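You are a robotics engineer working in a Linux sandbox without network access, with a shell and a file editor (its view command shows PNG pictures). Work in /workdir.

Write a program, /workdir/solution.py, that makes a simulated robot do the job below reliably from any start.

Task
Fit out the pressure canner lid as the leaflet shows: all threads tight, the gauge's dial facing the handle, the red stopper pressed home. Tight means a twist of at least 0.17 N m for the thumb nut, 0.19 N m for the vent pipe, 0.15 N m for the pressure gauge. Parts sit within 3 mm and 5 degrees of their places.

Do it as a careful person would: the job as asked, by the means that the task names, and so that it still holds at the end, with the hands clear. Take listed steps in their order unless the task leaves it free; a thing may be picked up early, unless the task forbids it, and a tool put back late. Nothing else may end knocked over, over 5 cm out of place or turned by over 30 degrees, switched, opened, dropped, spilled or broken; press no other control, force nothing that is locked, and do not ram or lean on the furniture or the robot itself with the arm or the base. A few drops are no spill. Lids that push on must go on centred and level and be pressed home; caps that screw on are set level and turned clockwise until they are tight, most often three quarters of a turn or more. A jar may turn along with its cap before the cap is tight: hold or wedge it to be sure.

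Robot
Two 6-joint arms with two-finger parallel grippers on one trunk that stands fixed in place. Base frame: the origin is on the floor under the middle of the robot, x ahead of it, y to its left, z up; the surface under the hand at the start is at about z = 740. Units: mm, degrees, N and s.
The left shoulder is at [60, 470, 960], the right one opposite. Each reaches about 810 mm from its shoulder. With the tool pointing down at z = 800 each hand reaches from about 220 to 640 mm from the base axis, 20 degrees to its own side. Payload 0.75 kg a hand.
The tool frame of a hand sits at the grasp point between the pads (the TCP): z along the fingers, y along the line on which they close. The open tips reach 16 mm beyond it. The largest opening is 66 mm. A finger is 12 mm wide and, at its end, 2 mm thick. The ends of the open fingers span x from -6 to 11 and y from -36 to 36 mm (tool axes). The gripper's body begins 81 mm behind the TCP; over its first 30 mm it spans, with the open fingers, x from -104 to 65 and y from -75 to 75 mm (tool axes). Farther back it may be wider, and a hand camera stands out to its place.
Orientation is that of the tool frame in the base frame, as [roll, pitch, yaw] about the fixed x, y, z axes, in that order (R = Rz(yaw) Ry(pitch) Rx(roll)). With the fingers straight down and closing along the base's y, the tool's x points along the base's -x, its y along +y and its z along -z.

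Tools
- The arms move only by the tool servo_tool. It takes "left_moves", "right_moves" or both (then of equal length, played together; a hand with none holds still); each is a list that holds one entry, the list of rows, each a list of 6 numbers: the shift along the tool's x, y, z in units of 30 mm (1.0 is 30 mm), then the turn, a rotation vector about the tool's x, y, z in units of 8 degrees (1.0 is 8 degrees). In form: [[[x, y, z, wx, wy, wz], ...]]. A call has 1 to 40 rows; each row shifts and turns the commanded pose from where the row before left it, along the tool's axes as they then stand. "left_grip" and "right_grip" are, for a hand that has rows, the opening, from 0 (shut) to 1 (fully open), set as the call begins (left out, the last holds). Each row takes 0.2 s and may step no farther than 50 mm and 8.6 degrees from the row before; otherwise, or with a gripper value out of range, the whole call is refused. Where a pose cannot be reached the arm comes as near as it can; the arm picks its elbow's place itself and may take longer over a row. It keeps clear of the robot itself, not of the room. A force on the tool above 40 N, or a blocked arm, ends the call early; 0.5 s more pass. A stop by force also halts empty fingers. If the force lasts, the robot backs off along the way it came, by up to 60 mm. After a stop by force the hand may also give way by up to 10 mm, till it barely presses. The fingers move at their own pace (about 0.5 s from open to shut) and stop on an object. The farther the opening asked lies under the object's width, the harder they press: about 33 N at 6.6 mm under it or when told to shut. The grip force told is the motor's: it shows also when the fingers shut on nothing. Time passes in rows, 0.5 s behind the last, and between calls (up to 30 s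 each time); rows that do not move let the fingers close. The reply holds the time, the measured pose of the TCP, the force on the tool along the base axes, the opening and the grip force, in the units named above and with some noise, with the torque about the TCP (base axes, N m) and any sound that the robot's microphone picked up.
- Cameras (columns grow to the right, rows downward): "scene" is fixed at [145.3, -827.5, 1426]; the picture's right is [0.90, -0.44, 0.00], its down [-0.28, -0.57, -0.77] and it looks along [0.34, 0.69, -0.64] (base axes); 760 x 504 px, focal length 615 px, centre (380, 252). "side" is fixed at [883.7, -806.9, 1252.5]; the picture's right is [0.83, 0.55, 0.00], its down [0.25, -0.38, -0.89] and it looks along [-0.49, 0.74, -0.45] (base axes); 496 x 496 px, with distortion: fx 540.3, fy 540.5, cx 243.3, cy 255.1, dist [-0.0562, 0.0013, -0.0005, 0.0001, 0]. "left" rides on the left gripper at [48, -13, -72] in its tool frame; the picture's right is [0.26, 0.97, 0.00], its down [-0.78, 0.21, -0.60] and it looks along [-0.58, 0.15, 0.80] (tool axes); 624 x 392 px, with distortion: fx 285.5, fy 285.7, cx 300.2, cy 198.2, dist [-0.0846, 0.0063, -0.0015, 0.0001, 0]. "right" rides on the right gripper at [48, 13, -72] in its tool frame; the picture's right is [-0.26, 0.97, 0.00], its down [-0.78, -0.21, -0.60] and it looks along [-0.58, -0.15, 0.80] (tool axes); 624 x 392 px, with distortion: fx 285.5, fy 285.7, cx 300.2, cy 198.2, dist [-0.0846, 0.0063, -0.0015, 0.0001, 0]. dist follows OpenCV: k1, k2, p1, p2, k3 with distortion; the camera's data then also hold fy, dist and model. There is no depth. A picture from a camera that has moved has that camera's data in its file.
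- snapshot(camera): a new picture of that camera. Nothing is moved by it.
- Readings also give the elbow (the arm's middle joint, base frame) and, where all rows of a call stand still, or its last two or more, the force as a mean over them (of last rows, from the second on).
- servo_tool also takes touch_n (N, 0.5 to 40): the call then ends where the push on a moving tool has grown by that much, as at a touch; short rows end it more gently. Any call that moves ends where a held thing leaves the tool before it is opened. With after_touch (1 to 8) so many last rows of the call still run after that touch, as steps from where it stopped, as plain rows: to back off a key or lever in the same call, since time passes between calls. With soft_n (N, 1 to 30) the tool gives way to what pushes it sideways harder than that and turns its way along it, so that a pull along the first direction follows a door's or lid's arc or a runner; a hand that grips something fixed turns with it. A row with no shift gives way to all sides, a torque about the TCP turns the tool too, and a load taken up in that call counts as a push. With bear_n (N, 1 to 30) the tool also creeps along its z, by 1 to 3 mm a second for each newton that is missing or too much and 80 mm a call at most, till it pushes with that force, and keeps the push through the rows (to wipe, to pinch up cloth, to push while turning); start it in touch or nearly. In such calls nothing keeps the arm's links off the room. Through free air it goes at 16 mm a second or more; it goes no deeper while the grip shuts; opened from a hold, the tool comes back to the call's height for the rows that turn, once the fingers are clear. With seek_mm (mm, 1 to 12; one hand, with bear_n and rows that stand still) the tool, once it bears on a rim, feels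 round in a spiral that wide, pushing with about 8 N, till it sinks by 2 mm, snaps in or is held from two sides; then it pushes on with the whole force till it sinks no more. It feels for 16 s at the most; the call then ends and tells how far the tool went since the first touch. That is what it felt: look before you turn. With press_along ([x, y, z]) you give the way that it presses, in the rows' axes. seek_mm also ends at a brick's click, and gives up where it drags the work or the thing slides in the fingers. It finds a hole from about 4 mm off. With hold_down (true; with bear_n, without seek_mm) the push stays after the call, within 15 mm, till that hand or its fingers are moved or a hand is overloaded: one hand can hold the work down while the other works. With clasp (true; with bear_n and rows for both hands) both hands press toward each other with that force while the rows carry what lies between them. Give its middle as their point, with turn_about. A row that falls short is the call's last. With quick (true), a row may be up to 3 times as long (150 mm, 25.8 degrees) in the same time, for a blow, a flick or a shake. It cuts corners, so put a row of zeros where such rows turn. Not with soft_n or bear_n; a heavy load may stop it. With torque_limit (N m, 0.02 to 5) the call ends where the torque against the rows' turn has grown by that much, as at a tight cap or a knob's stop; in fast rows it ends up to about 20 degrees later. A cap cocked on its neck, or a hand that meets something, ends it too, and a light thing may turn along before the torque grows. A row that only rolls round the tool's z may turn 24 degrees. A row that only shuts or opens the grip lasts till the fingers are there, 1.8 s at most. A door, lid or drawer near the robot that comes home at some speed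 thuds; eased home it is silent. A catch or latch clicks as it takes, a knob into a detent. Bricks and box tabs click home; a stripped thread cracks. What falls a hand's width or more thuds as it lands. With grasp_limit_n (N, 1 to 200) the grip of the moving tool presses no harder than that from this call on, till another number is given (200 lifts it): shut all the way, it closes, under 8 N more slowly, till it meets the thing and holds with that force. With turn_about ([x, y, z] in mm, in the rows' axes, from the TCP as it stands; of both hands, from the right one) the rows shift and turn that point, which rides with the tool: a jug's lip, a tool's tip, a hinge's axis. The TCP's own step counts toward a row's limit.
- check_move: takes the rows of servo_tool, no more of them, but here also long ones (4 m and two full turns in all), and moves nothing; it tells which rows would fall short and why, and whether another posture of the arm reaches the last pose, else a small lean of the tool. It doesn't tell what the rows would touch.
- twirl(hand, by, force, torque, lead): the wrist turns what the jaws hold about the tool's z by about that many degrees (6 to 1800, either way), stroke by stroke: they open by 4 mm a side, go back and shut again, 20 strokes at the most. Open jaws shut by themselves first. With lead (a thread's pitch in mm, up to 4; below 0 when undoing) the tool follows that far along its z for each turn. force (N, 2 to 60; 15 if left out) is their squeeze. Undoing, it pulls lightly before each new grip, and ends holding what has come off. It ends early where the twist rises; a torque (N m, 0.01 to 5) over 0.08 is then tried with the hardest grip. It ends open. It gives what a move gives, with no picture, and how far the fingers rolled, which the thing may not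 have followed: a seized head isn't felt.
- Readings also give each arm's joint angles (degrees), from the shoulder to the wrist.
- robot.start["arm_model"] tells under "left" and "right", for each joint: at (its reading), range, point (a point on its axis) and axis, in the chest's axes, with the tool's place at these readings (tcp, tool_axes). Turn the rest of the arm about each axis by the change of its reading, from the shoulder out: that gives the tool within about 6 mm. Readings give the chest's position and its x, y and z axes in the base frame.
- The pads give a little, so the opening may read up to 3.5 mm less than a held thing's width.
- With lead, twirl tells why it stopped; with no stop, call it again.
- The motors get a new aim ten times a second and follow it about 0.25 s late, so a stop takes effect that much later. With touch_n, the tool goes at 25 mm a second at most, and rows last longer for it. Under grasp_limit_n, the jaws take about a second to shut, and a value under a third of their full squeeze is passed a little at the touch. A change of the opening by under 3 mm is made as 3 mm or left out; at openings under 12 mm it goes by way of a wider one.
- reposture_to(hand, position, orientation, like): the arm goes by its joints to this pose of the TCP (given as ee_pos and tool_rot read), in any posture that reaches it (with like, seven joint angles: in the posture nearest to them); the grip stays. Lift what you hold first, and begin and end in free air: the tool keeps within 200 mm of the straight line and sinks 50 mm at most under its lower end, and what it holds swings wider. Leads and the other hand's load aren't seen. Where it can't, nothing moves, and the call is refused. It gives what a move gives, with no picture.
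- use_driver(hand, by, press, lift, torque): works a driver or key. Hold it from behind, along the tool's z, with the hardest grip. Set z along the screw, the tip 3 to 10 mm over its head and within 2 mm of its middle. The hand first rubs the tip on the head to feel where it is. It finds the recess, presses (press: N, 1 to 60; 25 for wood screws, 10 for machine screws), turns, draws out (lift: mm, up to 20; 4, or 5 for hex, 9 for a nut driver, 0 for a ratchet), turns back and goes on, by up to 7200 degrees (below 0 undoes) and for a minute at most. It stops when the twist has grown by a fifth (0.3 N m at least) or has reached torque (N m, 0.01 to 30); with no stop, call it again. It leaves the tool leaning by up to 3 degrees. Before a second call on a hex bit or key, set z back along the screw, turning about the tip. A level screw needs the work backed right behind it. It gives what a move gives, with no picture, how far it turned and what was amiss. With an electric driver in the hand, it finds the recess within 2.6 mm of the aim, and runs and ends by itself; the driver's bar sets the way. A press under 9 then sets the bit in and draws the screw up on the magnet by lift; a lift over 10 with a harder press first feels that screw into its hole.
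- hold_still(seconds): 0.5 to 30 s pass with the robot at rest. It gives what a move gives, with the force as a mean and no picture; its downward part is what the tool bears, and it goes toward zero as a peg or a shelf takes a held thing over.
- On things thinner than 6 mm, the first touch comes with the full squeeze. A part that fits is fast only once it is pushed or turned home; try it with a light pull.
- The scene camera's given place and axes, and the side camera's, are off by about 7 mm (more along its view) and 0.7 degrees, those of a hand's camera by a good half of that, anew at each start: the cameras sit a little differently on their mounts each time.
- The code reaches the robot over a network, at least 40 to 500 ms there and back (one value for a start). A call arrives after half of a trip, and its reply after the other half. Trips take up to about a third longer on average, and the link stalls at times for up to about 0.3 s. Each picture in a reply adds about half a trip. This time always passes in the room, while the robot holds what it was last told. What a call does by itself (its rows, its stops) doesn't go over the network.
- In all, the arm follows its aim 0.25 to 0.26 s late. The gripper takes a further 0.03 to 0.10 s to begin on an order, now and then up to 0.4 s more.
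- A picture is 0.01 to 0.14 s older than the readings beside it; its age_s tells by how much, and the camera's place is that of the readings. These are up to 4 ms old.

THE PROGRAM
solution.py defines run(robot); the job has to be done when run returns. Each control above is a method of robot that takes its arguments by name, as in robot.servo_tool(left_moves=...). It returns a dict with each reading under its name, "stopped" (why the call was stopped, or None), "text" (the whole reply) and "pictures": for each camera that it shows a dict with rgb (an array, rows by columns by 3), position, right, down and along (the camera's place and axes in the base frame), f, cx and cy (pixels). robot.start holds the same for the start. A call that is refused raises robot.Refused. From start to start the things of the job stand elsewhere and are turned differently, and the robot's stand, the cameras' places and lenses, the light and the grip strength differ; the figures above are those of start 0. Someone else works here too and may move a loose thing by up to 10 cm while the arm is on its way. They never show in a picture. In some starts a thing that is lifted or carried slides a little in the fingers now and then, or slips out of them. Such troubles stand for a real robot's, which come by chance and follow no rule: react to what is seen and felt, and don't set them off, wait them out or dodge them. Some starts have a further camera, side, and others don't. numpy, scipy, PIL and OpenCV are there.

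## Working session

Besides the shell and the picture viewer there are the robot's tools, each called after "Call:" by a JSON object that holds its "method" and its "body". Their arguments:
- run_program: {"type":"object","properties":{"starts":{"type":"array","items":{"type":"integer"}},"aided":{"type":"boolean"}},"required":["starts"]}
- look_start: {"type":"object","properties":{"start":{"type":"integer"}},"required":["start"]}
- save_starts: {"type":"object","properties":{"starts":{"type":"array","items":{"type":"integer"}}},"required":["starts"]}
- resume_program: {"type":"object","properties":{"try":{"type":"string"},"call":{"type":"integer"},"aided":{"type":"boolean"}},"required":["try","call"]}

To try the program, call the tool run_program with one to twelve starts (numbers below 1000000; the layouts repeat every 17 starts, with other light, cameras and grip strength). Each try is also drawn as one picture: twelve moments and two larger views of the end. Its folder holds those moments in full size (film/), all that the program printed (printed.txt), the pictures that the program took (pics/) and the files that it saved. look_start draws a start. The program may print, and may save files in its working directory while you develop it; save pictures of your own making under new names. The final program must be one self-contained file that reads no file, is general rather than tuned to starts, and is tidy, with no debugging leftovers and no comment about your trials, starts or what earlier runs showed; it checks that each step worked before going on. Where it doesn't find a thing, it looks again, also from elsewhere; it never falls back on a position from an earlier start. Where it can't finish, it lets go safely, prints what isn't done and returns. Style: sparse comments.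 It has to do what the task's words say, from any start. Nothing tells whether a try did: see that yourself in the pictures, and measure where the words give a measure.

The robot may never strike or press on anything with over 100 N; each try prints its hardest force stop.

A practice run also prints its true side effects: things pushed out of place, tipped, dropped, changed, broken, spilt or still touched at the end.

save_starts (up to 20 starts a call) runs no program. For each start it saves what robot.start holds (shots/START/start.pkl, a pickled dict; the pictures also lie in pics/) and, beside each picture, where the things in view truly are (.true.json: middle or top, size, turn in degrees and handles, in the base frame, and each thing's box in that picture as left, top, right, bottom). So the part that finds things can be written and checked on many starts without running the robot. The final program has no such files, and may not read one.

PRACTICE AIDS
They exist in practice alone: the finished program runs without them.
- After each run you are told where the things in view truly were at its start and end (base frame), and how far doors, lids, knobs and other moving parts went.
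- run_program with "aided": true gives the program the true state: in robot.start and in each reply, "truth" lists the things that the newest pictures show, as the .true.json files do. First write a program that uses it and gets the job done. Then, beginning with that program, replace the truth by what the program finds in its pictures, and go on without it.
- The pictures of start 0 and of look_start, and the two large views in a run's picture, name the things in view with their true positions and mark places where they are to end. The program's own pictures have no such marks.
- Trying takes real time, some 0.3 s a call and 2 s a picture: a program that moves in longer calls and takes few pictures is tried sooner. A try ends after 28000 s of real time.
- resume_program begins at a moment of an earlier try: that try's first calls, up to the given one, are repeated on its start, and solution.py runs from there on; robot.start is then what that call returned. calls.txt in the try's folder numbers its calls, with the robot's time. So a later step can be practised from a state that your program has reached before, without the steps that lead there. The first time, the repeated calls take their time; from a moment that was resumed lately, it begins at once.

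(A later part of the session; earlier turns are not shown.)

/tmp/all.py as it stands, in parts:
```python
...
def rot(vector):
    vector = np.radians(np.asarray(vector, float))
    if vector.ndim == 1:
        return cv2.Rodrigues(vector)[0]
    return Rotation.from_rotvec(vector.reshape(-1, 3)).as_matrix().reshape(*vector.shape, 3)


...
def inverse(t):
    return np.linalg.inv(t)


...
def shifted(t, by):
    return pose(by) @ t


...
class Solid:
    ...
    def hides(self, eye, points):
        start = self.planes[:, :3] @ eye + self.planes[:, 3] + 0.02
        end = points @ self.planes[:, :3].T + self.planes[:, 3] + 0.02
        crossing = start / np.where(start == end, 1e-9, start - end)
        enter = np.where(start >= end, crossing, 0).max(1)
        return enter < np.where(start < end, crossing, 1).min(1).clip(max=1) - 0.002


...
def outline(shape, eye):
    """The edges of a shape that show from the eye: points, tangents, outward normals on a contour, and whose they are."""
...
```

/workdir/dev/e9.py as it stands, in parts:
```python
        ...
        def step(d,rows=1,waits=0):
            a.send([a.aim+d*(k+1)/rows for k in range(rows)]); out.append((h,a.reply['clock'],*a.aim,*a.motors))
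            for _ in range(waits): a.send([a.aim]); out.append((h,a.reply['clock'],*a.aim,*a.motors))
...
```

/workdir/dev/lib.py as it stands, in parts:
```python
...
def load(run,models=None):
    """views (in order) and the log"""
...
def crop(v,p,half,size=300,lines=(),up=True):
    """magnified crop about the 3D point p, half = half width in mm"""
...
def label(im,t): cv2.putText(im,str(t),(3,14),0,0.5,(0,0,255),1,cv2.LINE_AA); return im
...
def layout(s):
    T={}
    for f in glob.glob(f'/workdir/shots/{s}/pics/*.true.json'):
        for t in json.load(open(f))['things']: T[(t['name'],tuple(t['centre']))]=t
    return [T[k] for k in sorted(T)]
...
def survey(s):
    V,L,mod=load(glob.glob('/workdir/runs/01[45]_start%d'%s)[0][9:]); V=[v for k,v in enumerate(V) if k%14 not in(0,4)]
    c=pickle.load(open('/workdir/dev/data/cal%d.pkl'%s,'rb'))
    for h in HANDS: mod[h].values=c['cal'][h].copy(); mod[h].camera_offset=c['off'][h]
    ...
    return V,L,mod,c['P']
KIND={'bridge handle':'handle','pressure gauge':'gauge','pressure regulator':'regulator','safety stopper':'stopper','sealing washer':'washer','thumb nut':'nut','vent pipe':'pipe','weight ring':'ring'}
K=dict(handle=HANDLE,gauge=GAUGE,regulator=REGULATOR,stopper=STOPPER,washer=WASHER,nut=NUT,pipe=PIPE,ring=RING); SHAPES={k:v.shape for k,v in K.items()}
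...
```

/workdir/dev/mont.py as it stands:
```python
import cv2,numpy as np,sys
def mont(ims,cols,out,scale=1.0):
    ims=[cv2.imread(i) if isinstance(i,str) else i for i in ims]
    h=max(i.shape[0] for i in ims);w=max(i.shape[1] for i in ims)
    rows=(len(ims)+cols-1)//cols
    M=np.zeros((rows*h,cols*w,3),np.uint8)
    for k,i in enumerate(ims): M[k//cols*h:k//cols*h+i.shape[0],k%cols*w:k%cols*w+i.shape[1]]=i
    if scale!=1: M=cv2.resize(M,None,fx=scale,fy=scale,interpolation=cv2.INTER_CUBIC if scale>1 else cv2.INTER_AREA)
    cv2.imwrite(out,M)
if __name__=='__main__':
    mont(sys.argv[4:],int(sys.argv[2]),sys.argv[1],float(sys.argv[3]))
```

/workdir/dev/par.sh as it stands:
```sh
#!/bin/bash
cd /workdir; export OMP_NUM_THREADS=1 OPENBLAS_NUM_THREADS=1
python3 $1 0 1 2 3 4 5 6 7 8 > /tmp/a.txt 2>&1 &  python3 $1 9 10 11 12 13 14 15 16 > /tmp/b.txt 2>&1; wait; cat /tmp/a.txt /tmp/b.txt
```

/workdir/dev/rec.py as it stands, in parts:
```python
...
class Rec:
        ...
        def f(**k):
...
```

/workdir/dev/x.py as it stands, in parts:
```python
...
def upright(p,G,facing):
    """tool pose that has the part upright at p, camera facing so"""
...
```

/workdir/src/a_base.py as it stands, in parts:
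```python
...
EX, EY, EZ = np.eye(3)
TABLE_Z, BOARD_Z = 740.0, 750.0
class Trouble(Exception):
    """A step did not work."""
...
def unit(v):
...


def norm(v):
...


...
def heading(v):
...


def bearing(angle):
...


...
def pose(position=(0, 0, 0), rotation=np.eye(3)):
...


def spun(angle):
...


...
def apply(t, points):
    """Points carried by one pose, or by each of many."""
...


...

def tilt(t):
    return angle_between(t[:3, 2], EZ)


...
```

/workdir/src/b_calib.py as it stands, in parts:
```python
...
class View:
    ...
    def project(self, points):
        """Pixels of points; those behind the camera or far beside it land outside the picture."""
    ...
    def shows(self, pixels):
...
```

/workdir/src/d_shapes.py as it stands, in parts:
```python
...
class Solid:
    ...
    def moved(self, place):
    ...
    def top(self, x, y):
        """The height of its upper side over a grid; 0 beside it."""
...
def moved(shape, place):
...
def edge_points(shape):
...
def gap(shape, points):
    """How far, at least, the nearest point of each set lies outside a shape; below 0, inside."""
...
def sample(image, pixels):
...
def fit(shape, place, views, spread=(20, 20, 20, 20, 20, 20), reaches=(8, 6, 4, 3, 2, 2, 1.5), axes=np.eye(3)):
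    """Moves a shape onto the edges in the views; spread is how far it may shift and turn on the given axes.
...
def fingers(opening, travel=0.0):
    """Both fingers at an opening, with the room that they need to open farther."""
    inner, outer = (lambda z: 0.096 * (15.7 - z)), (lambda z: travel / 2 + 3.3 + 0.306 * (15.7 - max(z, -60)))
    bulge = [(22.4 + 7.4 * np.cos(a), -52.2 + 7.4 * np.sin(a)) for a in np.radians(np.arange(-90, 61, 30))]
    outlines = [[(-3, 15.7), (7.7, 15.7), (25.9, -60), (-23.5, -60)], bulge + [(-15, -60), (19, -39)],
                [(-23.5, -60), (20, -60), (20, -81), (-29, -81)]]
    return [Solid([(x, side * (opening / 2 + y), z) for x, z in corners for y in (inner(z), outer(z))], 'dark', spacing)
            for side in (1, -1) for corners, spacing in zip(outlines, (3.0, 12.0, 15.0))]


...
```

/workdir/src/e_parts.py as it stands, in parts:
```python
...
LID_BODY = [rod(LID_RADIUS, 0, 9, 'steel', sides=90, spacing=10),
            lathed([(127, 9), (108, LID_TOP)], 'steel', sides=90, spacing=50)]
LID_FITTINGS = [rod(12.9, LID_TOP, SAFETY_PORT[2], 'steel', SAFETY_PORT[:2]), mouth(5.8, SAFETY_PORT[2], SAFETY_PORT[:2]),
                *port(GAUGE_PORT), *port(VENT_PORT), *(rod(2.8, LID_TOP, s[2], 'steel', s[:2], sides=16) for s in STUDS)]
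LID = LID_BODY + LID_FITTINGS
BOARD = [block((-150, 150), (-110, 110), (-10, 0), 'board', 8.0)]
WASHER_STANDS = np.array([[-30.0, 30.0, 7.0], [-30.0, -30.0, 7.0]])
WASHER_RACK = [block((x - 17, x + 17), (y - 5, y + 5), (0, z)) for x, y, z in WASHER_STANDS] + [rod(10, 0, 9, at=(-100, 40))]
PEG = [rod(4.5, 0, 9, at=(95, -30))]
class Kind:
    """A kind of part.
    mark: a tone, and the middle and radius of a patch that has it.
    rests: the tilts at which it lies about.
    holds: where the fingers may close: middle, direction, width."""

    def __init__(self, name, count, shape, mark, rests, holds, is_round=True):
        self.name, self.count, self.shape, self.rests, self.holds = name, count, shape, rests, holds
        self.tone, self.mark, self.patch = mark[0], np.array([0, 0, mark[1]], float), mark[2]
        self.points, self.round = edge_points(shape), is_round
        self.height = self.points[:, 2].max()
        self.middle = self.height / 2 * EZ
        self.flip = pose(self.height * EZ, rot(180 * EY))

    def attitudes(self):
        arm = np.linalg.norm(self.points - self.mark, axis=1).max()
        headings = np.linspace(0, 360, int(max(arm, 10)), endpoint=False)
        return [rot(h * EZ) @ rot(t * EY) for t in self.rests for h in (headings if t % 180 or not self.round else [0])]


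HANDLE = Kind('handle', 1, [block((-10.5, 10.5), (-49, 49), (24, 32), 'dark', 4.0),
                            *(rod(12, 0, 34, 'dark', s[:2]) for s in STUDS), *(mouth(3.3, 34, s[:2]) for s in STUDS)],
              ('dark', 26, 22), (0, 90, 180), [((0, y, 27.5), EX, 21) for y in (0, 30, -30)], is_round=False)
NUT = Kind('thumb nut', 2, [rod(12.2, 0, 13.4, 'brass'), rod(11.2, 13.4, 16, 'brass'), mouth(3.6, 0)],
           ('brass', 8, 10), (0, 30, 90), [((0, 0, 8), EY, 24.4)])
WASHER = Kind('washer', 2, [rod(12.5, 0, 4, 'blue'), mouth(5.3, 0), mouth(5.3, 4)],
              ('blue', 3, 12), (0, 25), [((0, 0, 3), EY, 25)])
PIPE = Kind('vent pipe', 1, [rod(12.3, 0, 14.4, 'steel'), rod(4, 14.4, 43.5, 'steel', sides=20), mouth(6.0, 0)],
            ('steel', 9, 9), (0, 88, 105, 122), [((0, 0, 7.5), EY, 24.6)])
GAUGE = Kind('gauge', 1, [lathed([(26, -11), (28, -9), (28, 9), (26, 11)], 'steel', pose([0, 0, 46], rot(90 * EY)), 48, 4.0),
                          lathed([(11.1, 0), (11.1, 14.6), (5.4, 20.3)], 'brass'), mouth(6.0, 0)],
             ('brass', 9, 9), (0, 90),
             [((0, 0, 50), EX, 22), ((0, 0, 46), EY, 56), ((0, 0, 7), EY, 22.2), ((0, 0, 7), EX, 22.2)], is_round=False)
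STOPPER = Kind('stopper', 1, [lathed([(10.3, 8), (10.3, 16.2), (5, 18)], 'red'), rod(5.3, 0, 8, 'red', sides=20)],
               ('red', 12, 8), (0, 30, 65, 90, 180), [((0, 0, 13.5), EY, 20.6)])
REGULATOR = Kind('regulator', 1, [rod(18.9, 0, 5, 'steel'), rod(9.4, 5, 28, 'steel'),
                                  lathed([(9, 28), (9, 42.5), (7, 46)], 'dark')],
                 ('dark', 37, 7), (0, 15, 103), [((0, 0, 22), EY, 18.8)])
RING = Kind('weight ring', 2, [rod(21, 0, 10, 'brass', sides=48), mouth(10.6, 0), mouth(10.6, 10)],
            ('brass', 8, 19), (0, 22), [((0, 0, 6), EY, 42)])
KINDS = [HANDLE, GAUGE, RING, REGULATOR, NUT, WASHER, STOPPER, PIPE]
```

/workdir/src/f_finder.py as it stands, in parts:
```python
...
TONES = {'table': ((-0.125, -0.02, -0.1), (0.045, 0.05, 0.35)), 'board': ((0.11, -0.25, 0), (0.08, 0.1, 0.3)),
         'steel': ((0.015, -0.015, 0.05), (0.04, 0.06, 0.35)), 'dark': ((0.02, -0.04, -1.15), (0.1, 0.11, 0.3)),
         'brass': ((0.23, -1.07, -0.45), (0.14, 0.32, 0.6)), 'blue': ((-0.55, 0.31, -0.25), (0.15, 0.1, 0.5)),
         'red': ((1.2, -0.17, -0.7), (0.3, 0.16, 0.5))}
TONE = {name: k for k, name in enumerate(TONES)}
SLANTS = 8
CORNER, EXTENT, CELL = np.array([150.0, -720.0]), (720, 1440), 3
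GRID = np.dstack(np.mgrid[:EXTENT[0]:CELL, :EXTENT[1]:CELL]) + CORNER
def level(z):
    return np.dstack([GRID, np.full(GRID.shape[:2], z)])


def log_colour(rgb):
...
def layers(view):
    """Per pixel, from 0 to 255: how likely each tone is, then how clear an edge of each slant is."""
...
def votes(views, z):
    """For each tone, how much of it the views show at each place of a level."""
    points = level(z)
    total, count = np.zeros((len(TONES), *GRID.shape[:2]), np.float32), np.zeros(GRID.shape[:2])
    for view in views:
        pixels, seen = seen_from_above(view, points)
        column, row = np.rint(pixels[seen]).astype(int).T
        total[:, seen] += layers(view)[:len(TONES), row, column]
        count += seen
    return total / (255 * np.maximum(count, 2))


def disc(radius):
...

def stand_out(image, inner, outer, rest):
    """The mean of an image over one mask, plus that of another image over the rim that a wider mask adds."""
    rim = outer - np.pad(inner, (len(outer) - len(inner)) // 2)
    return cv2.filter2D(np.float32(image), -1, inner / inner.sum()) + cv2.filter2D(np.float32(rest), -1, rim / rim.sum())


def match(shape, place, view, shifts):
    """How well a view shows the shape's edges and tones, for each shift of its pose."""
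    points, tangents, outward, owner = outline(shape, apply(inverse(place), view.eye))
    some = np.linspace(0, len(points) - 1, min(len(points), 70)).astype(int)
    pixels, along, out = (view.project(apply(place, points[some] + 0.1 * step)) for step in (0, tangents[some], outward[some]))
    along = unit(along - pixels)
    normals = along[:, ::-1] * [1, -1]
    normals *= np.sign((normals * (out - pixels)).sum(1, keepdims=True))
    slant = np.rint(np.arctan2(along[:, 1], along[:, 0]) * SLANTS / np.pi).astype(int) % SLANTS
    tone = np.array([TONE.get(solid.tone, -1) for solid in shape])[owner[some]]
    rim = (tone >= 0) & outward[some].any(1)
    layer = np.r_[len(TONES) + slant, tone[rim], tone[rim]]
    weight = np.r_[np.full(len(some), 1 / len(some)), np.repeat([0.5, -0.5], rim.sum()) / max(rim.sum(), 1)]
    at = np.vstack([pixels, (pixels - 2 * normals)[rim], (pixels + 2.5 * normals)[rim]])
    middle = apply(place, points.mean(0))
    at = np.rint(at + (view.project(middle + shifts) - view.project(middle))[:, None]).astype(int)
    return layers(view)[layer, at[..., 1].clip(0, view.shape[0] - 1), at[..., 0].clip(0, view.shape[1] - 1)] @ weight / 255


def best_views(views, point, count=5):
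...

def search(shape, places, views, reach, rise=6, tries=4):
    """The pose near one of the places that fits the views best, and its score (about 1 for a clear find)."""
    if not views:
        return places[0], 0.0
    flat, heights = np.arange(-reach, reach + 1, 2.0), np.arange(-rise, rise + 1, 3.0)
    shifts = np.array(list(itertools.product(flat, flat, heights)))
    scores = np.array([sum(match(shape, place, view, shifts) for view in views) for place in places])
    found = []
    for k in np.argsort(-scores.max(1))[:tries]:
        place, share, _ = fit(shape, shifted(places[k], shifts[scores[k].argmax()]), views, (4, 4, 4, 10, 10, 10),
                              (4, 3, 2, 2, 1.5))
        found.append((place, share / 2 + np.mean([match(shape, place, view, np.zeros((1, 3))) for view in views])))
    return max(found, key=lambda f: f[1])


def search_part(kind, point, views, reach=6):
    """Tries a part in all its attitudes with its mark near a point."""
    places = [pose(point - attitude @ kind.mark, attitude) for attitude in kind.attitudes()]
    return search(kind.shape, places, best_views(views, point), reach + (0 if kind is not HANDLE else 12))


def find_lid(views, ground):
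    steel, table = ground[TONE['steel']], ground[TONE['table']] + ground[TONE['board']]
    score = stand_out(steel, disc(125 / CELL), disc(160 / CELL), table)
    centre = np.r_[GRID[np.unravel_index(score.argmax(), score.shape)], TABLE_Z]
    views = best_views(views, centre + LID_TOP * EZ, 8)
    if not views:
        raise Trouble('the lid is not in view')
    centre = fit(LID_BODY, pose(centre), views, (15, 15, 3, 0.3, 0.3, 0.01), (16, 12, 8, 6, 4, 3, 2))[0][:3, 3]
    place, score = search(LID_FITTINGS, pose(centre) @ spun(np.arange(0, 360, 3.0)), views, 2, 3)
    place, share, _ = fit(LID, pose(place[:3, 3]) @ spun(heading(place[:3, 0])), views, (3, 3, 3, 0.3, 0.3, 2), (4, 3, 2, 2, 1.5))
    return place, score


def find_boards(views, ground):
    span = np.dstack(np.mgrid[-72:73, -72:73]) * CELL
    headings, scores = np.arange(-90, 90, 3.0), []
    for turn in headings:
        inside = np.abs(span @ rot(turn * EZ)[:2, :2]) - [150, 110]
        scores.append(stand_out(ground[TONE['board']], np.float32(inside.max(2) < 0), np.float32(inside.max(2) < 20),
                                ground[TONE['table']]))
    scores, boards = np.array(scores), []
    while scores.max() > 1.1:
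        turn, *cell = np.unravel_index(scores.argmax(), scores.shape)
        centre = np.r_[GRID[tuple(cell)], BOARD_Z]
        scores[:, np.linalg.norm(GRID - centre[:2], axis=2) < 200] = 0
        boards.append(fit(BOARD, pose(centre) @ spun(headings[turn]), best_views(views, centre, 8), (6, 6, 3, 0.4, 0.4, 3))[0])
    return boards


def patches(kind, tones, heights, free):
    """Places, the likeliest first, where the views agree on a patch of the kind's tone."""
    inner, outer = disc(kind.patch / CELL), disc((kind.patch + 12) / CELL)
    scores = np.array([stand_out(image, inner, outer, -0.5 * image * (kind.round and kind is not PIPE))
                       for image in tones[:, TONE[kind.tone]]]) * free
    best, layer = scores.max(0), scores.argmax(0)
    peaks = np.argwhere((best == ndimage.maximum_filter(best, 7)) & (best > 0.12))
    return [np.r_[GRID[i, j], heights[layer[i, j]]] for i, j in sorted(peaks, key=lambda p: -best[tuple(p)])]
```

View /workdir/v/m.png

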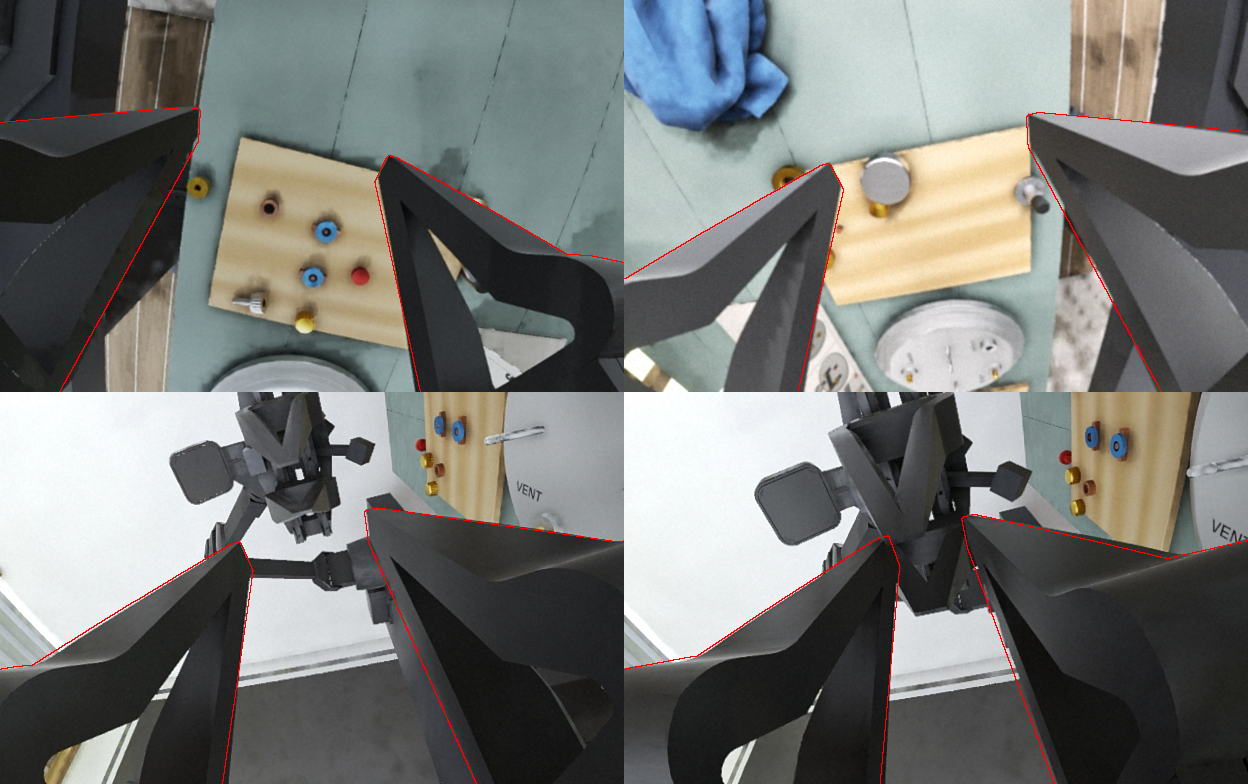

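```bash
cd /workdir && python3 - <<'EOF'
p='/workdir/src/d_shapes.py'; s=open(p).read()
s=s.replace("(25.9, -60), (-23.5, -60)]","(25.9, -60), (-25.5, -60)]").replace("[(-23.5, -60), (20, -60), (20, -81), (-29, -81)]","[(-25.5, -60), (20, -60), (20, -81), (-31, -81)]")
open(p,'w').write(s)
p='/workdir/src/e_parts.py'; s=open(p).read()
for a,b in [("('dark', 26, 22)","('dark', 26, 45)"),("('brass', 8, 10)","('brass', 8, 7)"),("('blue', 3, 12)","('blue', 3, 9)"),("('steel', 9, 9)","('steel', 10, 8)"),("('brass', 9, 9)","('brass', 9, 7)"),("('red', 12, 8)","('red', 12, 7)"),("('dark', 37, 7)","('dark', 37, 5)"),("('brass', 8, 19)","('brass', 7, 14)"),("the middle and radius of a patch","the height and size of a patch")]:
    assert a in s; s=s.replace(a,b)
s=s.replace('''    def attitudes(self):
''','''    def attitudes(self):
        """The ways in which it may lie, finely spaced."""
''')
open(p,'w').write(s)
p='/workdir/src/f_finder.py'; s=open(p).read()
s=s.replace('''    """For each tone, how much of it the views show at each place of a level."""
    points = level(z)
    total, count = np.zeros((len(TONES), *GRID.shape[:2]), np.float32), np.zeros(GRID.shape[:2])
''','''    """How much of each tone, and lastly of edges, the views show over each place at these heights."""
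    points = level(z)
    total, count = np.zeros((len(TONES) + SLANTS, *GRID.shape[:2]), np.float32), np.zeros(GRID.shape[:2])
''').replace('''layers(view)[:len(TONES), row, column]
        count += seen
    return total / (255 * np.maximum(count, 2))''','''layers(view)[:, row, column]
        count += seen
    return np.concatenate([total[:len(TONES)], total[None, len(TONES):].sum(1)]) / (255 * np.maximum(count, 2))''')
s=s.replace("np.full(GRID.shape[:2], z)","np.broadcast_to(z, GRID.shape[:2])")
a=s.index('def search_part'); b=s.index('def find_lid')
s=s[:a]+'''def lightness(view, place, points):
    return log_colour(sample(view.rgb, view.project(apply(place, points))))[:, 2]


def faces(view, place, point, normal):
    """How squarely a view sees a face."""
    point = apply(place, point)
    return max(0.0, unit(view.eye - point) @ place[:3, :3] @ normal - 0.3) * view.shows(view.project(point))


def right_way_round(kind, place, views):
    """Settles what the outline leaves open: the end of a nut that has the hole, the side of a gauge that has the dial."""
    ring = np.array([bearing(angle) for angle in range(0, 360, 20)])
    if kind is NUT:
        other = place @ kind.flip
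        doubt = [sum(faces(v, p, 0 * EZ, -EZ) * (lightness(v, p, 1.8 * ring).mean() - np.median(lightness(v, p, 7 * ring)) + 0.35)
                     for v in views) for p in (place, other)]
        return other if doubt[1] < doubt[0] else place
    if kind in (WASHER, RING) and tilt(place) > 90:
        return place @ kind.flip
    return place


def search_part(kind, point, ground, views):
    """Tries a part in all its attitudes on the ground, with its mark near a point."""
    places = []
    for attitude in kind.attitudes():
        origin = np.r_[point - (attitude @ kind.mark)[:2], ground - (kind.points @ attitude[2]).min()]
        places.append(pose(origin, attitude))
    views = best_views(views, apply(places[0], kind.mark))
    place, score = search(kind.shape, places, views, 6 + 2 * (kind.patch // 8), 9)
    return right_way_round(kind, place, views), score


'''+s[b:]
a=s.index('def patches')
s=s[:a]+'''def patches(kind, ground, views, free):
    """Places, the likeliest first, where the views agree on a patch of the kind's tone."""
    scores = []
    for rise in {round((attitude @ kind.mark)[2] - (kind.points @ attitude[2]).min(), -1) for attitude in kind.attitudes()}:
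        tones = votes(views, ground + rise + 2)
        image = (tones[TONE[kind.tone]] + 0.5 * tones[-1] * (kind is PIPE)) * free
        scores.append(ndimage.gaussian_filter(image, kind.patch / CELL) - ndimage.gaussian_filter(image, 2 * kind.patch / CELL))
    best = np.max(scores, 0) * free
    peaks = np.argwhere((best == ndimage.maximum_filter(best, 7)) & (best > 0.015))
    return sorted(map(tuple, peaks), key=lambda cell: -best[cell])
'''
open(p,'w').write(s)
EOF
cat > src/g_scene.py <<'EOF'


# ---------------------------------------------------------------- what lies where

SURE, FOUND = 0.9, 0.62


class Part:
    """One part: where it is, the arm that holds it, and its pose in that hand or on the lid."""

    def __init__(self, kind):
        self.kind, self.place, self.arm, self.in_hand, self.on_lid = kind, None, None, None, None

    @property
    def middle(self):
        return apply(self.place, self.kind.middle)


def raised(heights, shape):
    """A height map of 1 mm cells with these solids on it."""
    heights = heights.copy()
    for solid in shape:
        low, high = (np.clip(c - CORNER, 0, EXTENT).astype(int)
                     for c in (solid.corners[:, :2].min(0), solid.corners[:, :2].max(0) + 2))
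        window = np.s_[low[0]:high[0], low[1]:high[1]]
        heights[window] = np.maximum(heights[window], solid.top(*(np.mgrid[window] + CORNER[:, None, None])))
    return heights


def look_up(image, points):
    cells = np.rint(points[..., :2] - CORNER).astype(int).clip(0, np.array(EXTENT) - 1)
    return image[cells[..., 0], cells[..., 1]]


class Scene:
    """The table, the boards, the lid and the parts."""

    def __init__(self):
        self.parts = [Part(kind) for kind in KINDS for _ in range(kind.count)]
        self.lid = self.ground = self.table = None

    def place_lid(self, place):
        self.lid = place
        for part in self.parts:
            if part.on_lid is not None:
                part.place = place @ part.on_lid

    def lid_shape(self, without=None):
        """The lid with what is on it, in its own frame."""
        return LID + [solid for part in self.parts if part.on_lid is not None and part is not without
                      for solid in moved(part.kind.shape, part.on_lid)]

    def loose_shape(self, without=None):
        return [solid for part in self.parts if part.place is not None and part.on_lid is None and not part.arm
                and part is not without for solid in moved(part.kind.shape, part.place)]

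    def heights(self, without=None):
        return raised(self.ground, moved(self.lid_shape(without), self.lid) + self.loose_shape(without))

    def read(self, views):
        """Finds everything that is neither held nor fitted in a set of views."""
        tones = votes(views, BOARD_Z - 2)
        self.place_lid(find_lid(views, tones, self.lid_shape()))
        boards = find_boards(views, tones)
        self.map_ground(tones, boards)
        for part in self.parts:
            if part.on_lid is None and not part.arm:
                part.place = None
        for kind in KINDS:
            self.find(kind, views)
        for board in boards:
            self.add_fixtures(board, tones)

    def map_ground(self, tones, boards):
        """The bare table, and the heights of what else stands on it: the white leaflet counts as a ramp."""
        level_z = np.mean([self.lid[2, 3]] + [board[2, 3] + TABLE_Z - BOARD_Z for board in boards])
        self.ground = raised(np.full(EXTENT, level_z, np.float32), [s for board in boards for s in moved(BOARD, board)])
        covered = raised(self.ground, moved(LID_BODY, self.lid))[::CELL, ::CELL] > level_z + 1
        known = ndimage.binary_opening((tones[TONE['table']] > 0.45) | ndimage.binary_dilation(covered, iterations=3), disc(3))
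        known = ndimage.binary_propagation(covered, mask=known)
        hull = cv2.fillConvexPoly(np.zeros(known.shape, np.uint8), cv2.convexHull(np.argwhere(known)[:, ::-1].astype(np.int32)), 1)
        strange = ndimage.binary_opening(~known & (np.maximum.accumulate(known, 0) > 0), disc(12))
        white = strange & (ndimage.uniform_filter(tones[TONE['steel']], 9) > 0.4)
        white = ndimage.binary_opening(white, disc(12))
        run = np.cumsum(strange & (np.maximum.accumulate(white, 0) > 0), 0) * CELL
        extra = np.maximum(1.45 * run + 15 * (run > 0), 65 * strange)
        self.ground = self.ground + np.kron(extra, np.ones((CELL, CELL))).astype(np.float32)
        self.table = (hull > 0) & ~strange

    def add_fixtures(self, board, tones):
        washers = np.array([p.place[:3, 3] for p in self.parts if p.kind is WASHER and p.place is not None] + [0 * EZ])
        ways = [board, board @ spun(180.0)]
        racks = [way for way in ways if np.linalg.norm(apply(way, WASHER_STANDS)[:, None] - washers, axis=2).min() < 6]
        plain = np.kron(tones[TONE['board']], np.ones((CELL, CELL)))
        pegs = min((moved(PEG, way) for way in ways), key=lambda peg: look_up(plain, edge_points(peg)).mean())
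        self.ground = raised(self.ground, moved(WASHER_RACK, racks[0]) if racks else pegs)

    def find(self, kind, views, near=None):
        """Looks for the missing parts of a kind, anywhere or only near a point."""
        missing = [part for part in self.parts if part.kind is kind and part.place is None]
        if not missing:
            return
        ground = raised(self.ground, moved(LID_BODY, self.lid))[::CELL, ::CELL]
        others = moved(self.lid_shape()[len(LID_BODY):], self.lid) + self.loose_shape()
        free = ndimage.binary_dilation(self.table, iterations=5) & (raised(0 * self.ground, others)[::CELL, ::CELL] == 0)
        if near is not None:
            free &= np.linalg.norm(GRID - near[:2], axis=2) < 130
        finds = []
        for cell in patches(kind, ground, views, free)[:14 if kind is PIPE else 6]:
            place, score = search_part(kind, GRID[cell], ground[cell], views)
            if score > FOUND and gap(others, apply(place, [kind.middle, kind.mark])) > 0:
                finds.append((score, place))
            finds = [f for f in finds if not any(g[0] > f[0] and norm(apply(f[1] - g[1], kind.middle)) < 16 for g in finds)]
            if sum(score > SURE for score, _ in finds) >= len(missing):
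                break
        for part, (part.score, part.place) in zip(missing, sorted(finds, key=lambda f: -f[0])):
            pass
EOF
python3 - <<'EOF'
p='/workdir/src/f_finder.py'; s=open(p).read()
s=s.replace("def find_lid(views, ground):","def find_lid(views, ground, shape):")
s=s.replace('''    place, score = search(LID_FITTINGS, pose(centre) @ spun(np.arange(0, 360, 3.0)), views, 2, 3)
    place, share, _ = fit(LID, pose(place[:3, 3]) @ spun(heading(place[:3, 0])), views, (3, 3, 3, 0.3, 0.3, 2), (4, 3, 2, 2, 1.5))
    return place, score
''','''    place, score = search(shape[len(LID_BODY):], pose(centre) @ spun(np.arange(0, 360, 3.0)), views, 2, 3)
    if score < 0.45:
        raise Trouble('the lid is not recognised')
    return fit(shape, upright(place), views, (3, 3, 3, 0.05, 0.05, 2), (4, 3, 2, 2, 1.5))[0]
''')
open(p,'w').write(s)
p='/workdir/src/a_base.py'; s=open(p).read()
s=s.replace('''def tilt(t):''','''def upright(t):
    return pose(t[:3, 3]) @ spun(heading(t[:3, 0]))


def tilt(t):''')
open(p,'w').write(s)
EOF
cat > dev/t22.py <<'EOF'
exec(open('/workdir/dev/lib.py').read())
cv2.setNumThreads(1)
_sp=search_part
def search_part(kind,*a):
    r=_sp(kind,*a); LOG.append((kind,*r)); return r
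for s in map(int,sys.argv[1:]):
    V,L,mod,P=survey(s); parts,F=pickle.load(open('dev/data/parts%d.pkl'%s,'rb')); lay=layout(s); t0=time.time(); LOG=[]
    S=Scene(); S.read(V); o='%d t%.0f n%d'%(s,time.time()-t0,len(LOG))
    for p in S.parts:
        if p.place is None: o+=' %s-MISSING'%p.kind.name; continue
        t=min((t for t in lay if K.get(KIND.get(t['name'])) is p.kind),key=lambda t:norm(apply(F,t['centre'])-p.middle)); d=norm(apply(F,t['centre'])-p.middle); dt=abs(tilt(p.place)-t['tilt'])
        o+=' %s%.0f'%(KIND[t['name']][:2],100*p.score)+('(d%.0f,t%.0f/%d)'%(d,tilt(p.place),t['tilt']) if d>3.5 or dt>6 else '')
    bad=[(sc,k.name) for k,T,sc in LOG if not any(K.get(KIND.get(t['name'])) is k and norm(apply(F,t['centre'])-apply(T,k.middle))<8 for t in lay)]
    print(o,'| false',' '.join('%s%.0f'%(n[-4:],100*sc) for sc,n in sorted(bad)[::-1][:3]))
    pickle.dump((S.lid,S.ground,S.table,[p.place for p in S.parts]),open('dev/data/scene%d.pkl'%s,'wb'))
    h=S.heights()[::-3,::-3]; im=cv2.applyColorMap((np.sqrt((h-735).clip(0,250)/250)*255).astype(np.uint8),cv2.COLORMAP_TURBO); im[~S.table[::-1,::-1]]//=2; cv2.imwrite('v/o%02d.png'%s,label(im,s))
EOF
time dev/par.sh dev/t22.py; python3 dev/mont.py v/m.png 3 1 v/o??.png
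```

```text
0 t35 n12 ha114 ga108 ri162 ri150 re120 nu154(d1,t171/180) nu134 wa174 wa174(d0,t7/0) st163 pi129 | false ring64
1 t48 n23 ha109 ga99 ri155 ri147 re117 nu137 nu108 wa172 wa171(d0,t7/0) st151 pi100 | false ring68 ring65 pipe52
2 t38 n16 ha109 ga111 ri159 ri148 re115 nu130 nu125 wa183 wa179 st168 pi99 | false ring57 auge55 ring52
3 t39 n16 ha126 ga106 ri156 ri145 re109 nu128 nu125 wa179 wa178 st171 pi117 | false sher62 auge50 auge43
4 t34 n14 ha119 ga104 ri147 ri126(d1,t10/0) re100 nu137 nu133(d1,t6/0) wa167 wa157 st168 pi111(d4,t103/105) | false auge52 auge49 sher39
5 t34 n17 ha116 ga116 ri166 ri137 re117 nu127 nu123 wa176 wa175 st170(d2,t26/0) pi109 | false sher60 ring58 ring58
6 t32 n13 ha105 ga110 ri144 ri140 re118 nu129(d1,t14/28) nu124 wa179 wa178 st172 pi100 | false auge58 auge45
7 t32 n17 ha109 ga122 ri155 ri153 re124 nu126 nu125 wa178 wa177 st129(d3,t26/90) pi119 | false ring67 ring61 sher60
8 t25 n14 ha126 ga121 ri149 ri148 re112 nu138 nu123 wa180 wa176 st169 pi125 | false ring60 ring60 auge59
9 t89 n21 handle-MISSING ga110 ri153 ri141 re114 nu130 nu128 wa183 wa180 st150 pi100 | false sher78 sher57 ndle54
10 t39 n18 ha116 ga120 ri153 ri149 re123 nu138 nu136 wa179(d1,t7/0) wa177 st174 pi107 | false ring57 ring56 auge47
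11 t36 n14 ha103 ga96 ri148 ri138 re118 nu142 nu125 wa175 wa169 st159(d3,t32/0) pi102 | false auge66 ring57 auge52
12 t79 n17 ha76(d11,t2/0) ga109 ri150 ri146 re111 nu146 nu125(d1,t8/0) wa182 wa172(d1,t7/0) st164 pi120 | false ndle76 auge59 ndle58
13 t77 n21 ha66(d447,t177/5) ga126 ri160 ri142 re121 nu132 nu131(d1,t7/0) wa179 wa179 st168 pi133 | false ndle66 ring62 ring59
14 t30 n14 ha131 ga110 ri155 ri145 re121 nu126 nu119 wa179 wa178(d1,t6/0) st172 pi111 | false auge53 auge52 sher44
15 t85 n20 ha68(d426,t85/5) ga121 ri151 ri148 re119 nu150 nu128 wa175 wa161 st141(d4,t32/90) pi127 | false ndle68 ndle64 auge53
16 t33 n15 ha108(d4,t6/5) ga104 ri146 ri144 re107 nu115 nu114(d1,t13/0) wa177 wa176(d0,t8/0) st152 pi108 | false ring65 auge55 auge45
real	7m54.982s
user	12m34.562s
sys	0m2.027s
```

View /workdir/v/m.png

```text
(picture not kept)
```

```bash
cd /workdir && python3 - <<'EOF'
p='/workdir/src/f_finder.py'; s=open(p).read()
a=s.index('def stand_out'); b=s.index('def match(')
s=s[:a]+'''def oblong(length, width, turn, span):
    steps = np.arange(-(span // CELL), span // CELL + 1) * CELL
    along, across = np.moveaxis(np.dstack(np.meshgrid(steps, steps, indexing='ij')) @ rot(turn * EZ)[:2, :2], -1, 0)
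    return np.float32((np.abs(along) < length / 2) & (np.abs(across) < width / 2))


def stand_out(image, inner, outer, rest):
    """The mean of an image over one mask, plus that of another image over the rim that a wider mask adds."""
    rim = outer - np.pad(inner, (len(outer) - len(inner)) // 2)
    return cv2.filter2D(np.float32(image), -1, inner / inner.sum()) + cv2.filter2D(np.float32(rest), -1, rim / rim.sum())


'''+s[b:]
a=s.index('def find_boards'); b=s.index('    while scores.max()')
s=s[:a]+'''def find_boards(views, ground):
    headings, boards = np.arange(-90, 90, 3.0), []
    scores = np.array([stand_out(ground[TONE['board']], oblong(300, 220, turn, 216), oblong(340, 260, turn, 216),
                                 ground[TONE['table']]) for turn in headings])
'''+s[b:]
s=s.replace('''        scores.append(ndimage.gaussian_filter(image, kind.patch / CELL) - ndimage.gaussian_filter(image, 2 * kind.patch / CELL))
''','''        if kind is HANDLE:
            scores += [stand_out(image, oblong(138, 20, turn, 99), oblong(170, 50, turn, 99), -image) for turn in range(0, 180, 6)]
        else:
            scores.append(ndimage.gaussian_filter(image, kind.patch / CELL) - ndimage.gaussian_filter(image, 2 * kind.patch / CELL))
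''').replace("6 + 2 * (kind.patch // 8), 9)","8 if kind.patch > 7 else 6, 9)")
open(p,'w').write(s)
p='/workdir/src/e_parts.py'; s=open(p).read(); s=s.replace("('dark', 26, 45)","('dark', 26, 10)"); open(p,'w').write(s)
p='/workdir/src/g_scene.py'; s=open(p).read(); s=s.replace("SURE, FOUND = 0.9, 0.62","SURE, FOUND = 0.9, 0.75"); open(p,'w').write(s)
EOF
export OMP_NUM_THREADS=1; (python3 dev/t22.py 9 12 16 > /tmp/a.txt &  python3 dev/t22.py 13 15 5 > /tmp/b.txt; wait; cat /tmp/a.txt /tmp/b.txt)
cat > dev/t23.py <<'EOF'
exec(open('/workdir/dev/lib.py').read())
ims=[]
for s in (7,15,5,11):
    V,L,mod,P=survey(s); parts,F=pickle.load(open('dev/data/parts%d.pkl'%s,'rb')); T=pickle.load(open('dev/data/scene%d.pkl'%s,'rb'))[3][9]
    c=apply(T,STOPPER.middle)
    for v in best_views(V,c,5): ims.append(crop(v,c,22,200,[(apply(T,outline(STOPPER.shape,apply(inverse(T),v.eye))[0]),(255,255,0))]))
V,L,mod=load('005')
mont(ims,5,'v/m.png')
EOF
python3 dev/t23.py
```

```text
9 t24 n16 ha116 ga110 ri153 ri141 re114 nu130 nu128 wa183 wa180 st150 pi100 | false sher78 sher57 auge53
12 t21 n12 ha115 ga109 ri150 ri146 re111 nu146 nu125(d1,t8/0) wa182 wa172(d1,t7/0) st164 pi120 | false auge59
16 t24 n15 ha111 ga104 ri146 ri144 re107 nu115 nu114(d1,t13/0) wa177 wa176(d0,t8/0) st152 pi108 | false ring65 auge55 auge45
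13 t23 n16 ha118 ga126 ri160 ri142 re121 nu132 nu131(d1,t7/0) wa179 wa179 st168 pi133 | false ring62 ring59 auge49
15 t24 n15 ha122 ga121 ri151 ri148 re119 nu150 nu128 wa175 wa161 st141(d4,t32/90) pi127 | false auge53 auge48 pipe44
5 t23 n17 ha116 ga116 ri166 ri137 re117 nu127 nu123 wa176 wa175 st170(d2,t26/0) pi109 | false sher60 ring58 ring58
```

View /workdir/v/m.png

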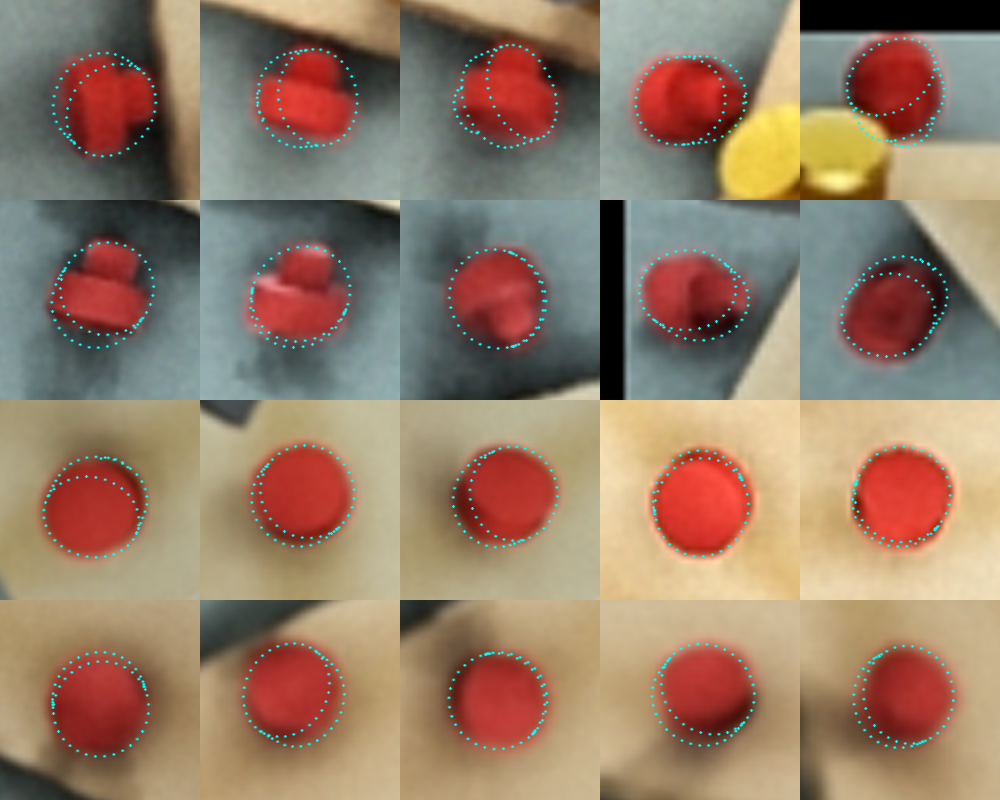

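```bash
cd /workdir && python3 - <<'EOF'
p='/workdir/src/f_finder.py'; s=open(p).read()
s=s.replace('''    points, tangents, outward, owner = outline(shape, apply(inverse(place), view.eye))
    some =''','''    eye = apply(inverse(place), view.eye)
    points, tangents, outward, owner = outline(shape, eye)
    some =''')
s=s.replace('''    rim = (tone >= 0) & outward[some].any(1)
''','''    beyond = 2 * (points + outward)[some] - eye
    rim = (tone >= 0) & outward[some].any(1) & ~np.any([solid.hides(eye, beyond) for solid in shape], 0)
''')
s=s.replace("def search(shape, places, views, reach, rise=6, tries=4):","def search(shape, places, views, reach, rise, tipping=0.3, tries=3):")
s=s.replace('''        place, share, _ = fit(shape, shifted(places[k], shifts[scores[k].argmax()]), views, (4, 4, 4, 10, 10, 10),
                              (4, 3, 2, 2, 1.5))
''','''        start = shifted(places[k], shifts[scores[k].argmax()])
        place, share, _ = fit(shape, start, views, (4, 4, 4, tipping, tipping, 10), (4, 3, 2, 2, 1.5))
''')
a=s.index('def search_part'); b=s.index('def find_lid')
s=s[:a]+'''def search_part(kind, point, ground, views):
    """Tries a part in all its attitudes on the ground, with its mark near a point. Leaning has to fit clearly better."""
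    def places(tilts):
        return [pose(np.r_[point - (r @ kind.mark)[:2], ground - (kind.points @ r[2]).min()], r) for r in kind.attitudes(tilts)]

    views, reach = best_views(views, np.r_[point, ground + 12]), 8 if kind.patch > 7 else 6
    place, score = max((search(kind.shape, places([rest]), views, reach, 9, 0.1) for rest in kind.rests), key=lambda f: f[1])
    other, rival = search(kind.shape, [place] + places(kind.leans), views, reach, 9, 10, 4)
    if rival > score + 0.04:
        place, score = other, rival
    return right_way_round(kind, place, views), score


'''+s[b:]
s=s.replace("for attitude in kind.attitudes()}","for attitude in kind.attitudes(kind.rests)}")
open(p,'w').write(s)
p='/workdir/src/e_parts.py'; s=open(p).read()
s=s.replace('''    rests: the tilts at which it lies about.
''','''    rests, leans: its tilts on level ground, and when it lies across a step.
''').replace("mark, rests, holds, is_round","mark, rests, leans, holds, is_round")
s=s.replace("self.rests, self.holds = name, count, shape, rests, holds","self.holds = name, count, shape, holds\n        self.rests, self.leans = rests, leans")
s=s.replace('''    def attitudes(self):
        """The ways in which it may lie, finely spaced."""
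''','''    def attitudes(self, tilts):
''').replace("for t in self.rests for h","for t in tilts for h")
for a,b in [("(0, 90, 180), [((0, y","(0, 90, 180), (), [((0, y"),("(0, 30, 90), [","(0, 90), (30,), ["),("(0, 25), [","(0,), (25,), ["),("(0, 88, 105, 122), [","(0, 105), (88, 122), ["),("(0, 90),\n","(0, 90), (),\n"),("(0, 30, 65, 90, 180), [","(0, 90, 180), (30, 62), ["),("(0, 15, 103), [","(0, 75), (15,), ["),("(0, 22), [","(0,), (22,), [")]:
    assert a in s,a; s=s.replace(a,b)
open(p,'w').write(s)
EOF
grep -n "REGULATOR = " -A3 src/e_parts.py; sed -i "s/(0, 75), (15,)/(0, 104), (15,)/" src/e_parts.py; time dev/par.sh dev/t22.py
```

```text
70:REGULATOR = Kind('regulator', 1, [rod(18.9, 0, 5, 'steel'), rod(9.4, 5, 28, 'steel'),
71-                                  lathed([(9, 28), (9, 42.5), (7, 46)], 'dark')],
72-                 ('dark', 37, 5), (0, 75), (15,), [((0, 0, 22), EY, 18.8)])
73-RING = Kind('weight ring', 2, [rod(21, 0, 10, 'brass', sides=48), mouth(10.6, 0), mouth(10.6, 10)],
0 t21 n13 ha113 ga112 ri161 ri149 re138 nu155 nu137 wa173 wa165 st163 pi132 | false ring60 sher54
1 t31 n24 ha110 ga100 ri154 ri144 re131 nu144 nu112 wa171 wa170 st150 pi103 | false sher82 ring62 ring59
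2 t24 n16 ha111 ga109 ri159 ri147 re128 nu136 nu134 wa183 wa178 st169 pi100 | false sher72 auge56 ring55
3 t29 n15 ha96 ga105 ri156 ri143 re127 nu129 nu125 wa178 wa178 st170 pi119 | false sher62 auge53 auge42
4 t29 n14 ha119 ga105 ri143 ri124 re109 nu140 nu139 wa167 wa157 st168 pi109(d4,t105/105) | false auge50 auge45 sher39
5 t30 n18 ha119 ga111 ri167 ri134 re129 nu130 nu127 wa175 wa174 st170 pi110 | false sher60 ring58 ring55
6 t26 n13 ha101 ga113 ri143 ri140 re136 nu132 nu132 wa178 wa178 st172 pi101 | false auge55 auge46
7 t29 n19 ha101 ga122 ri156 ri149 re137 nu130 nu125 wa178 wa177 st133 pi119 | false sher84 ring67 ring61
8 t25 n14 ha127 ga123 ri149 ri148 re116 nu144 nu127 wa180 wa177 st168 pi127 | false ring60 ring58 auge57
9 t24 n15 ha119 ga108 ri152 ri139 re132 nu139 nu133 wa183 wa180 st152 pi101 | false sher75 sher57 auge51
10 t24 n17 ha94(d5,t5/7) ga121 ri153 ri149 re140 nu143 nu136 wa178 wa178 st174 pi106 | false ring57 ring57 auge48
11 t24 n16 ha97 ga97 ri145 ri138 re131 nu148(d2,t174/180) nu132 wa175 wa168 st157 pi105 | false sher69 auge60 ring57
12 t26 n12 ha117 ga109 ri149 ri145 re122 nu153 nu126 wa182 wa172 st164 pi119 | false auge54
13 t30 n15 ha120 ga126 ri161 ri142 re134 nu137 nu136 wa179 wa179 st168 pi132 | false ring59 ring57 auge48
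14 t28 n13 ha130 ga114 ri155 ri145 re137 nu133 nu121 wa178 wa177 st172 pi113 | false auge50 auge48
15 t36 n18 ha121 ga118 ri149 ri145 re132 nu156 nu128 wa175 wa162 st141(d4,t32/90) pi127 | false pipe65 auge50 auge46
16 t28 n15 ha112 ga103 ri146 ri144 re121 nu117 nu117 wa177 wa176 st152 pi108 | false ring62 auge53 auge45
real	4m10.516s
user	7m45.931s
sys	0m1.216s
```

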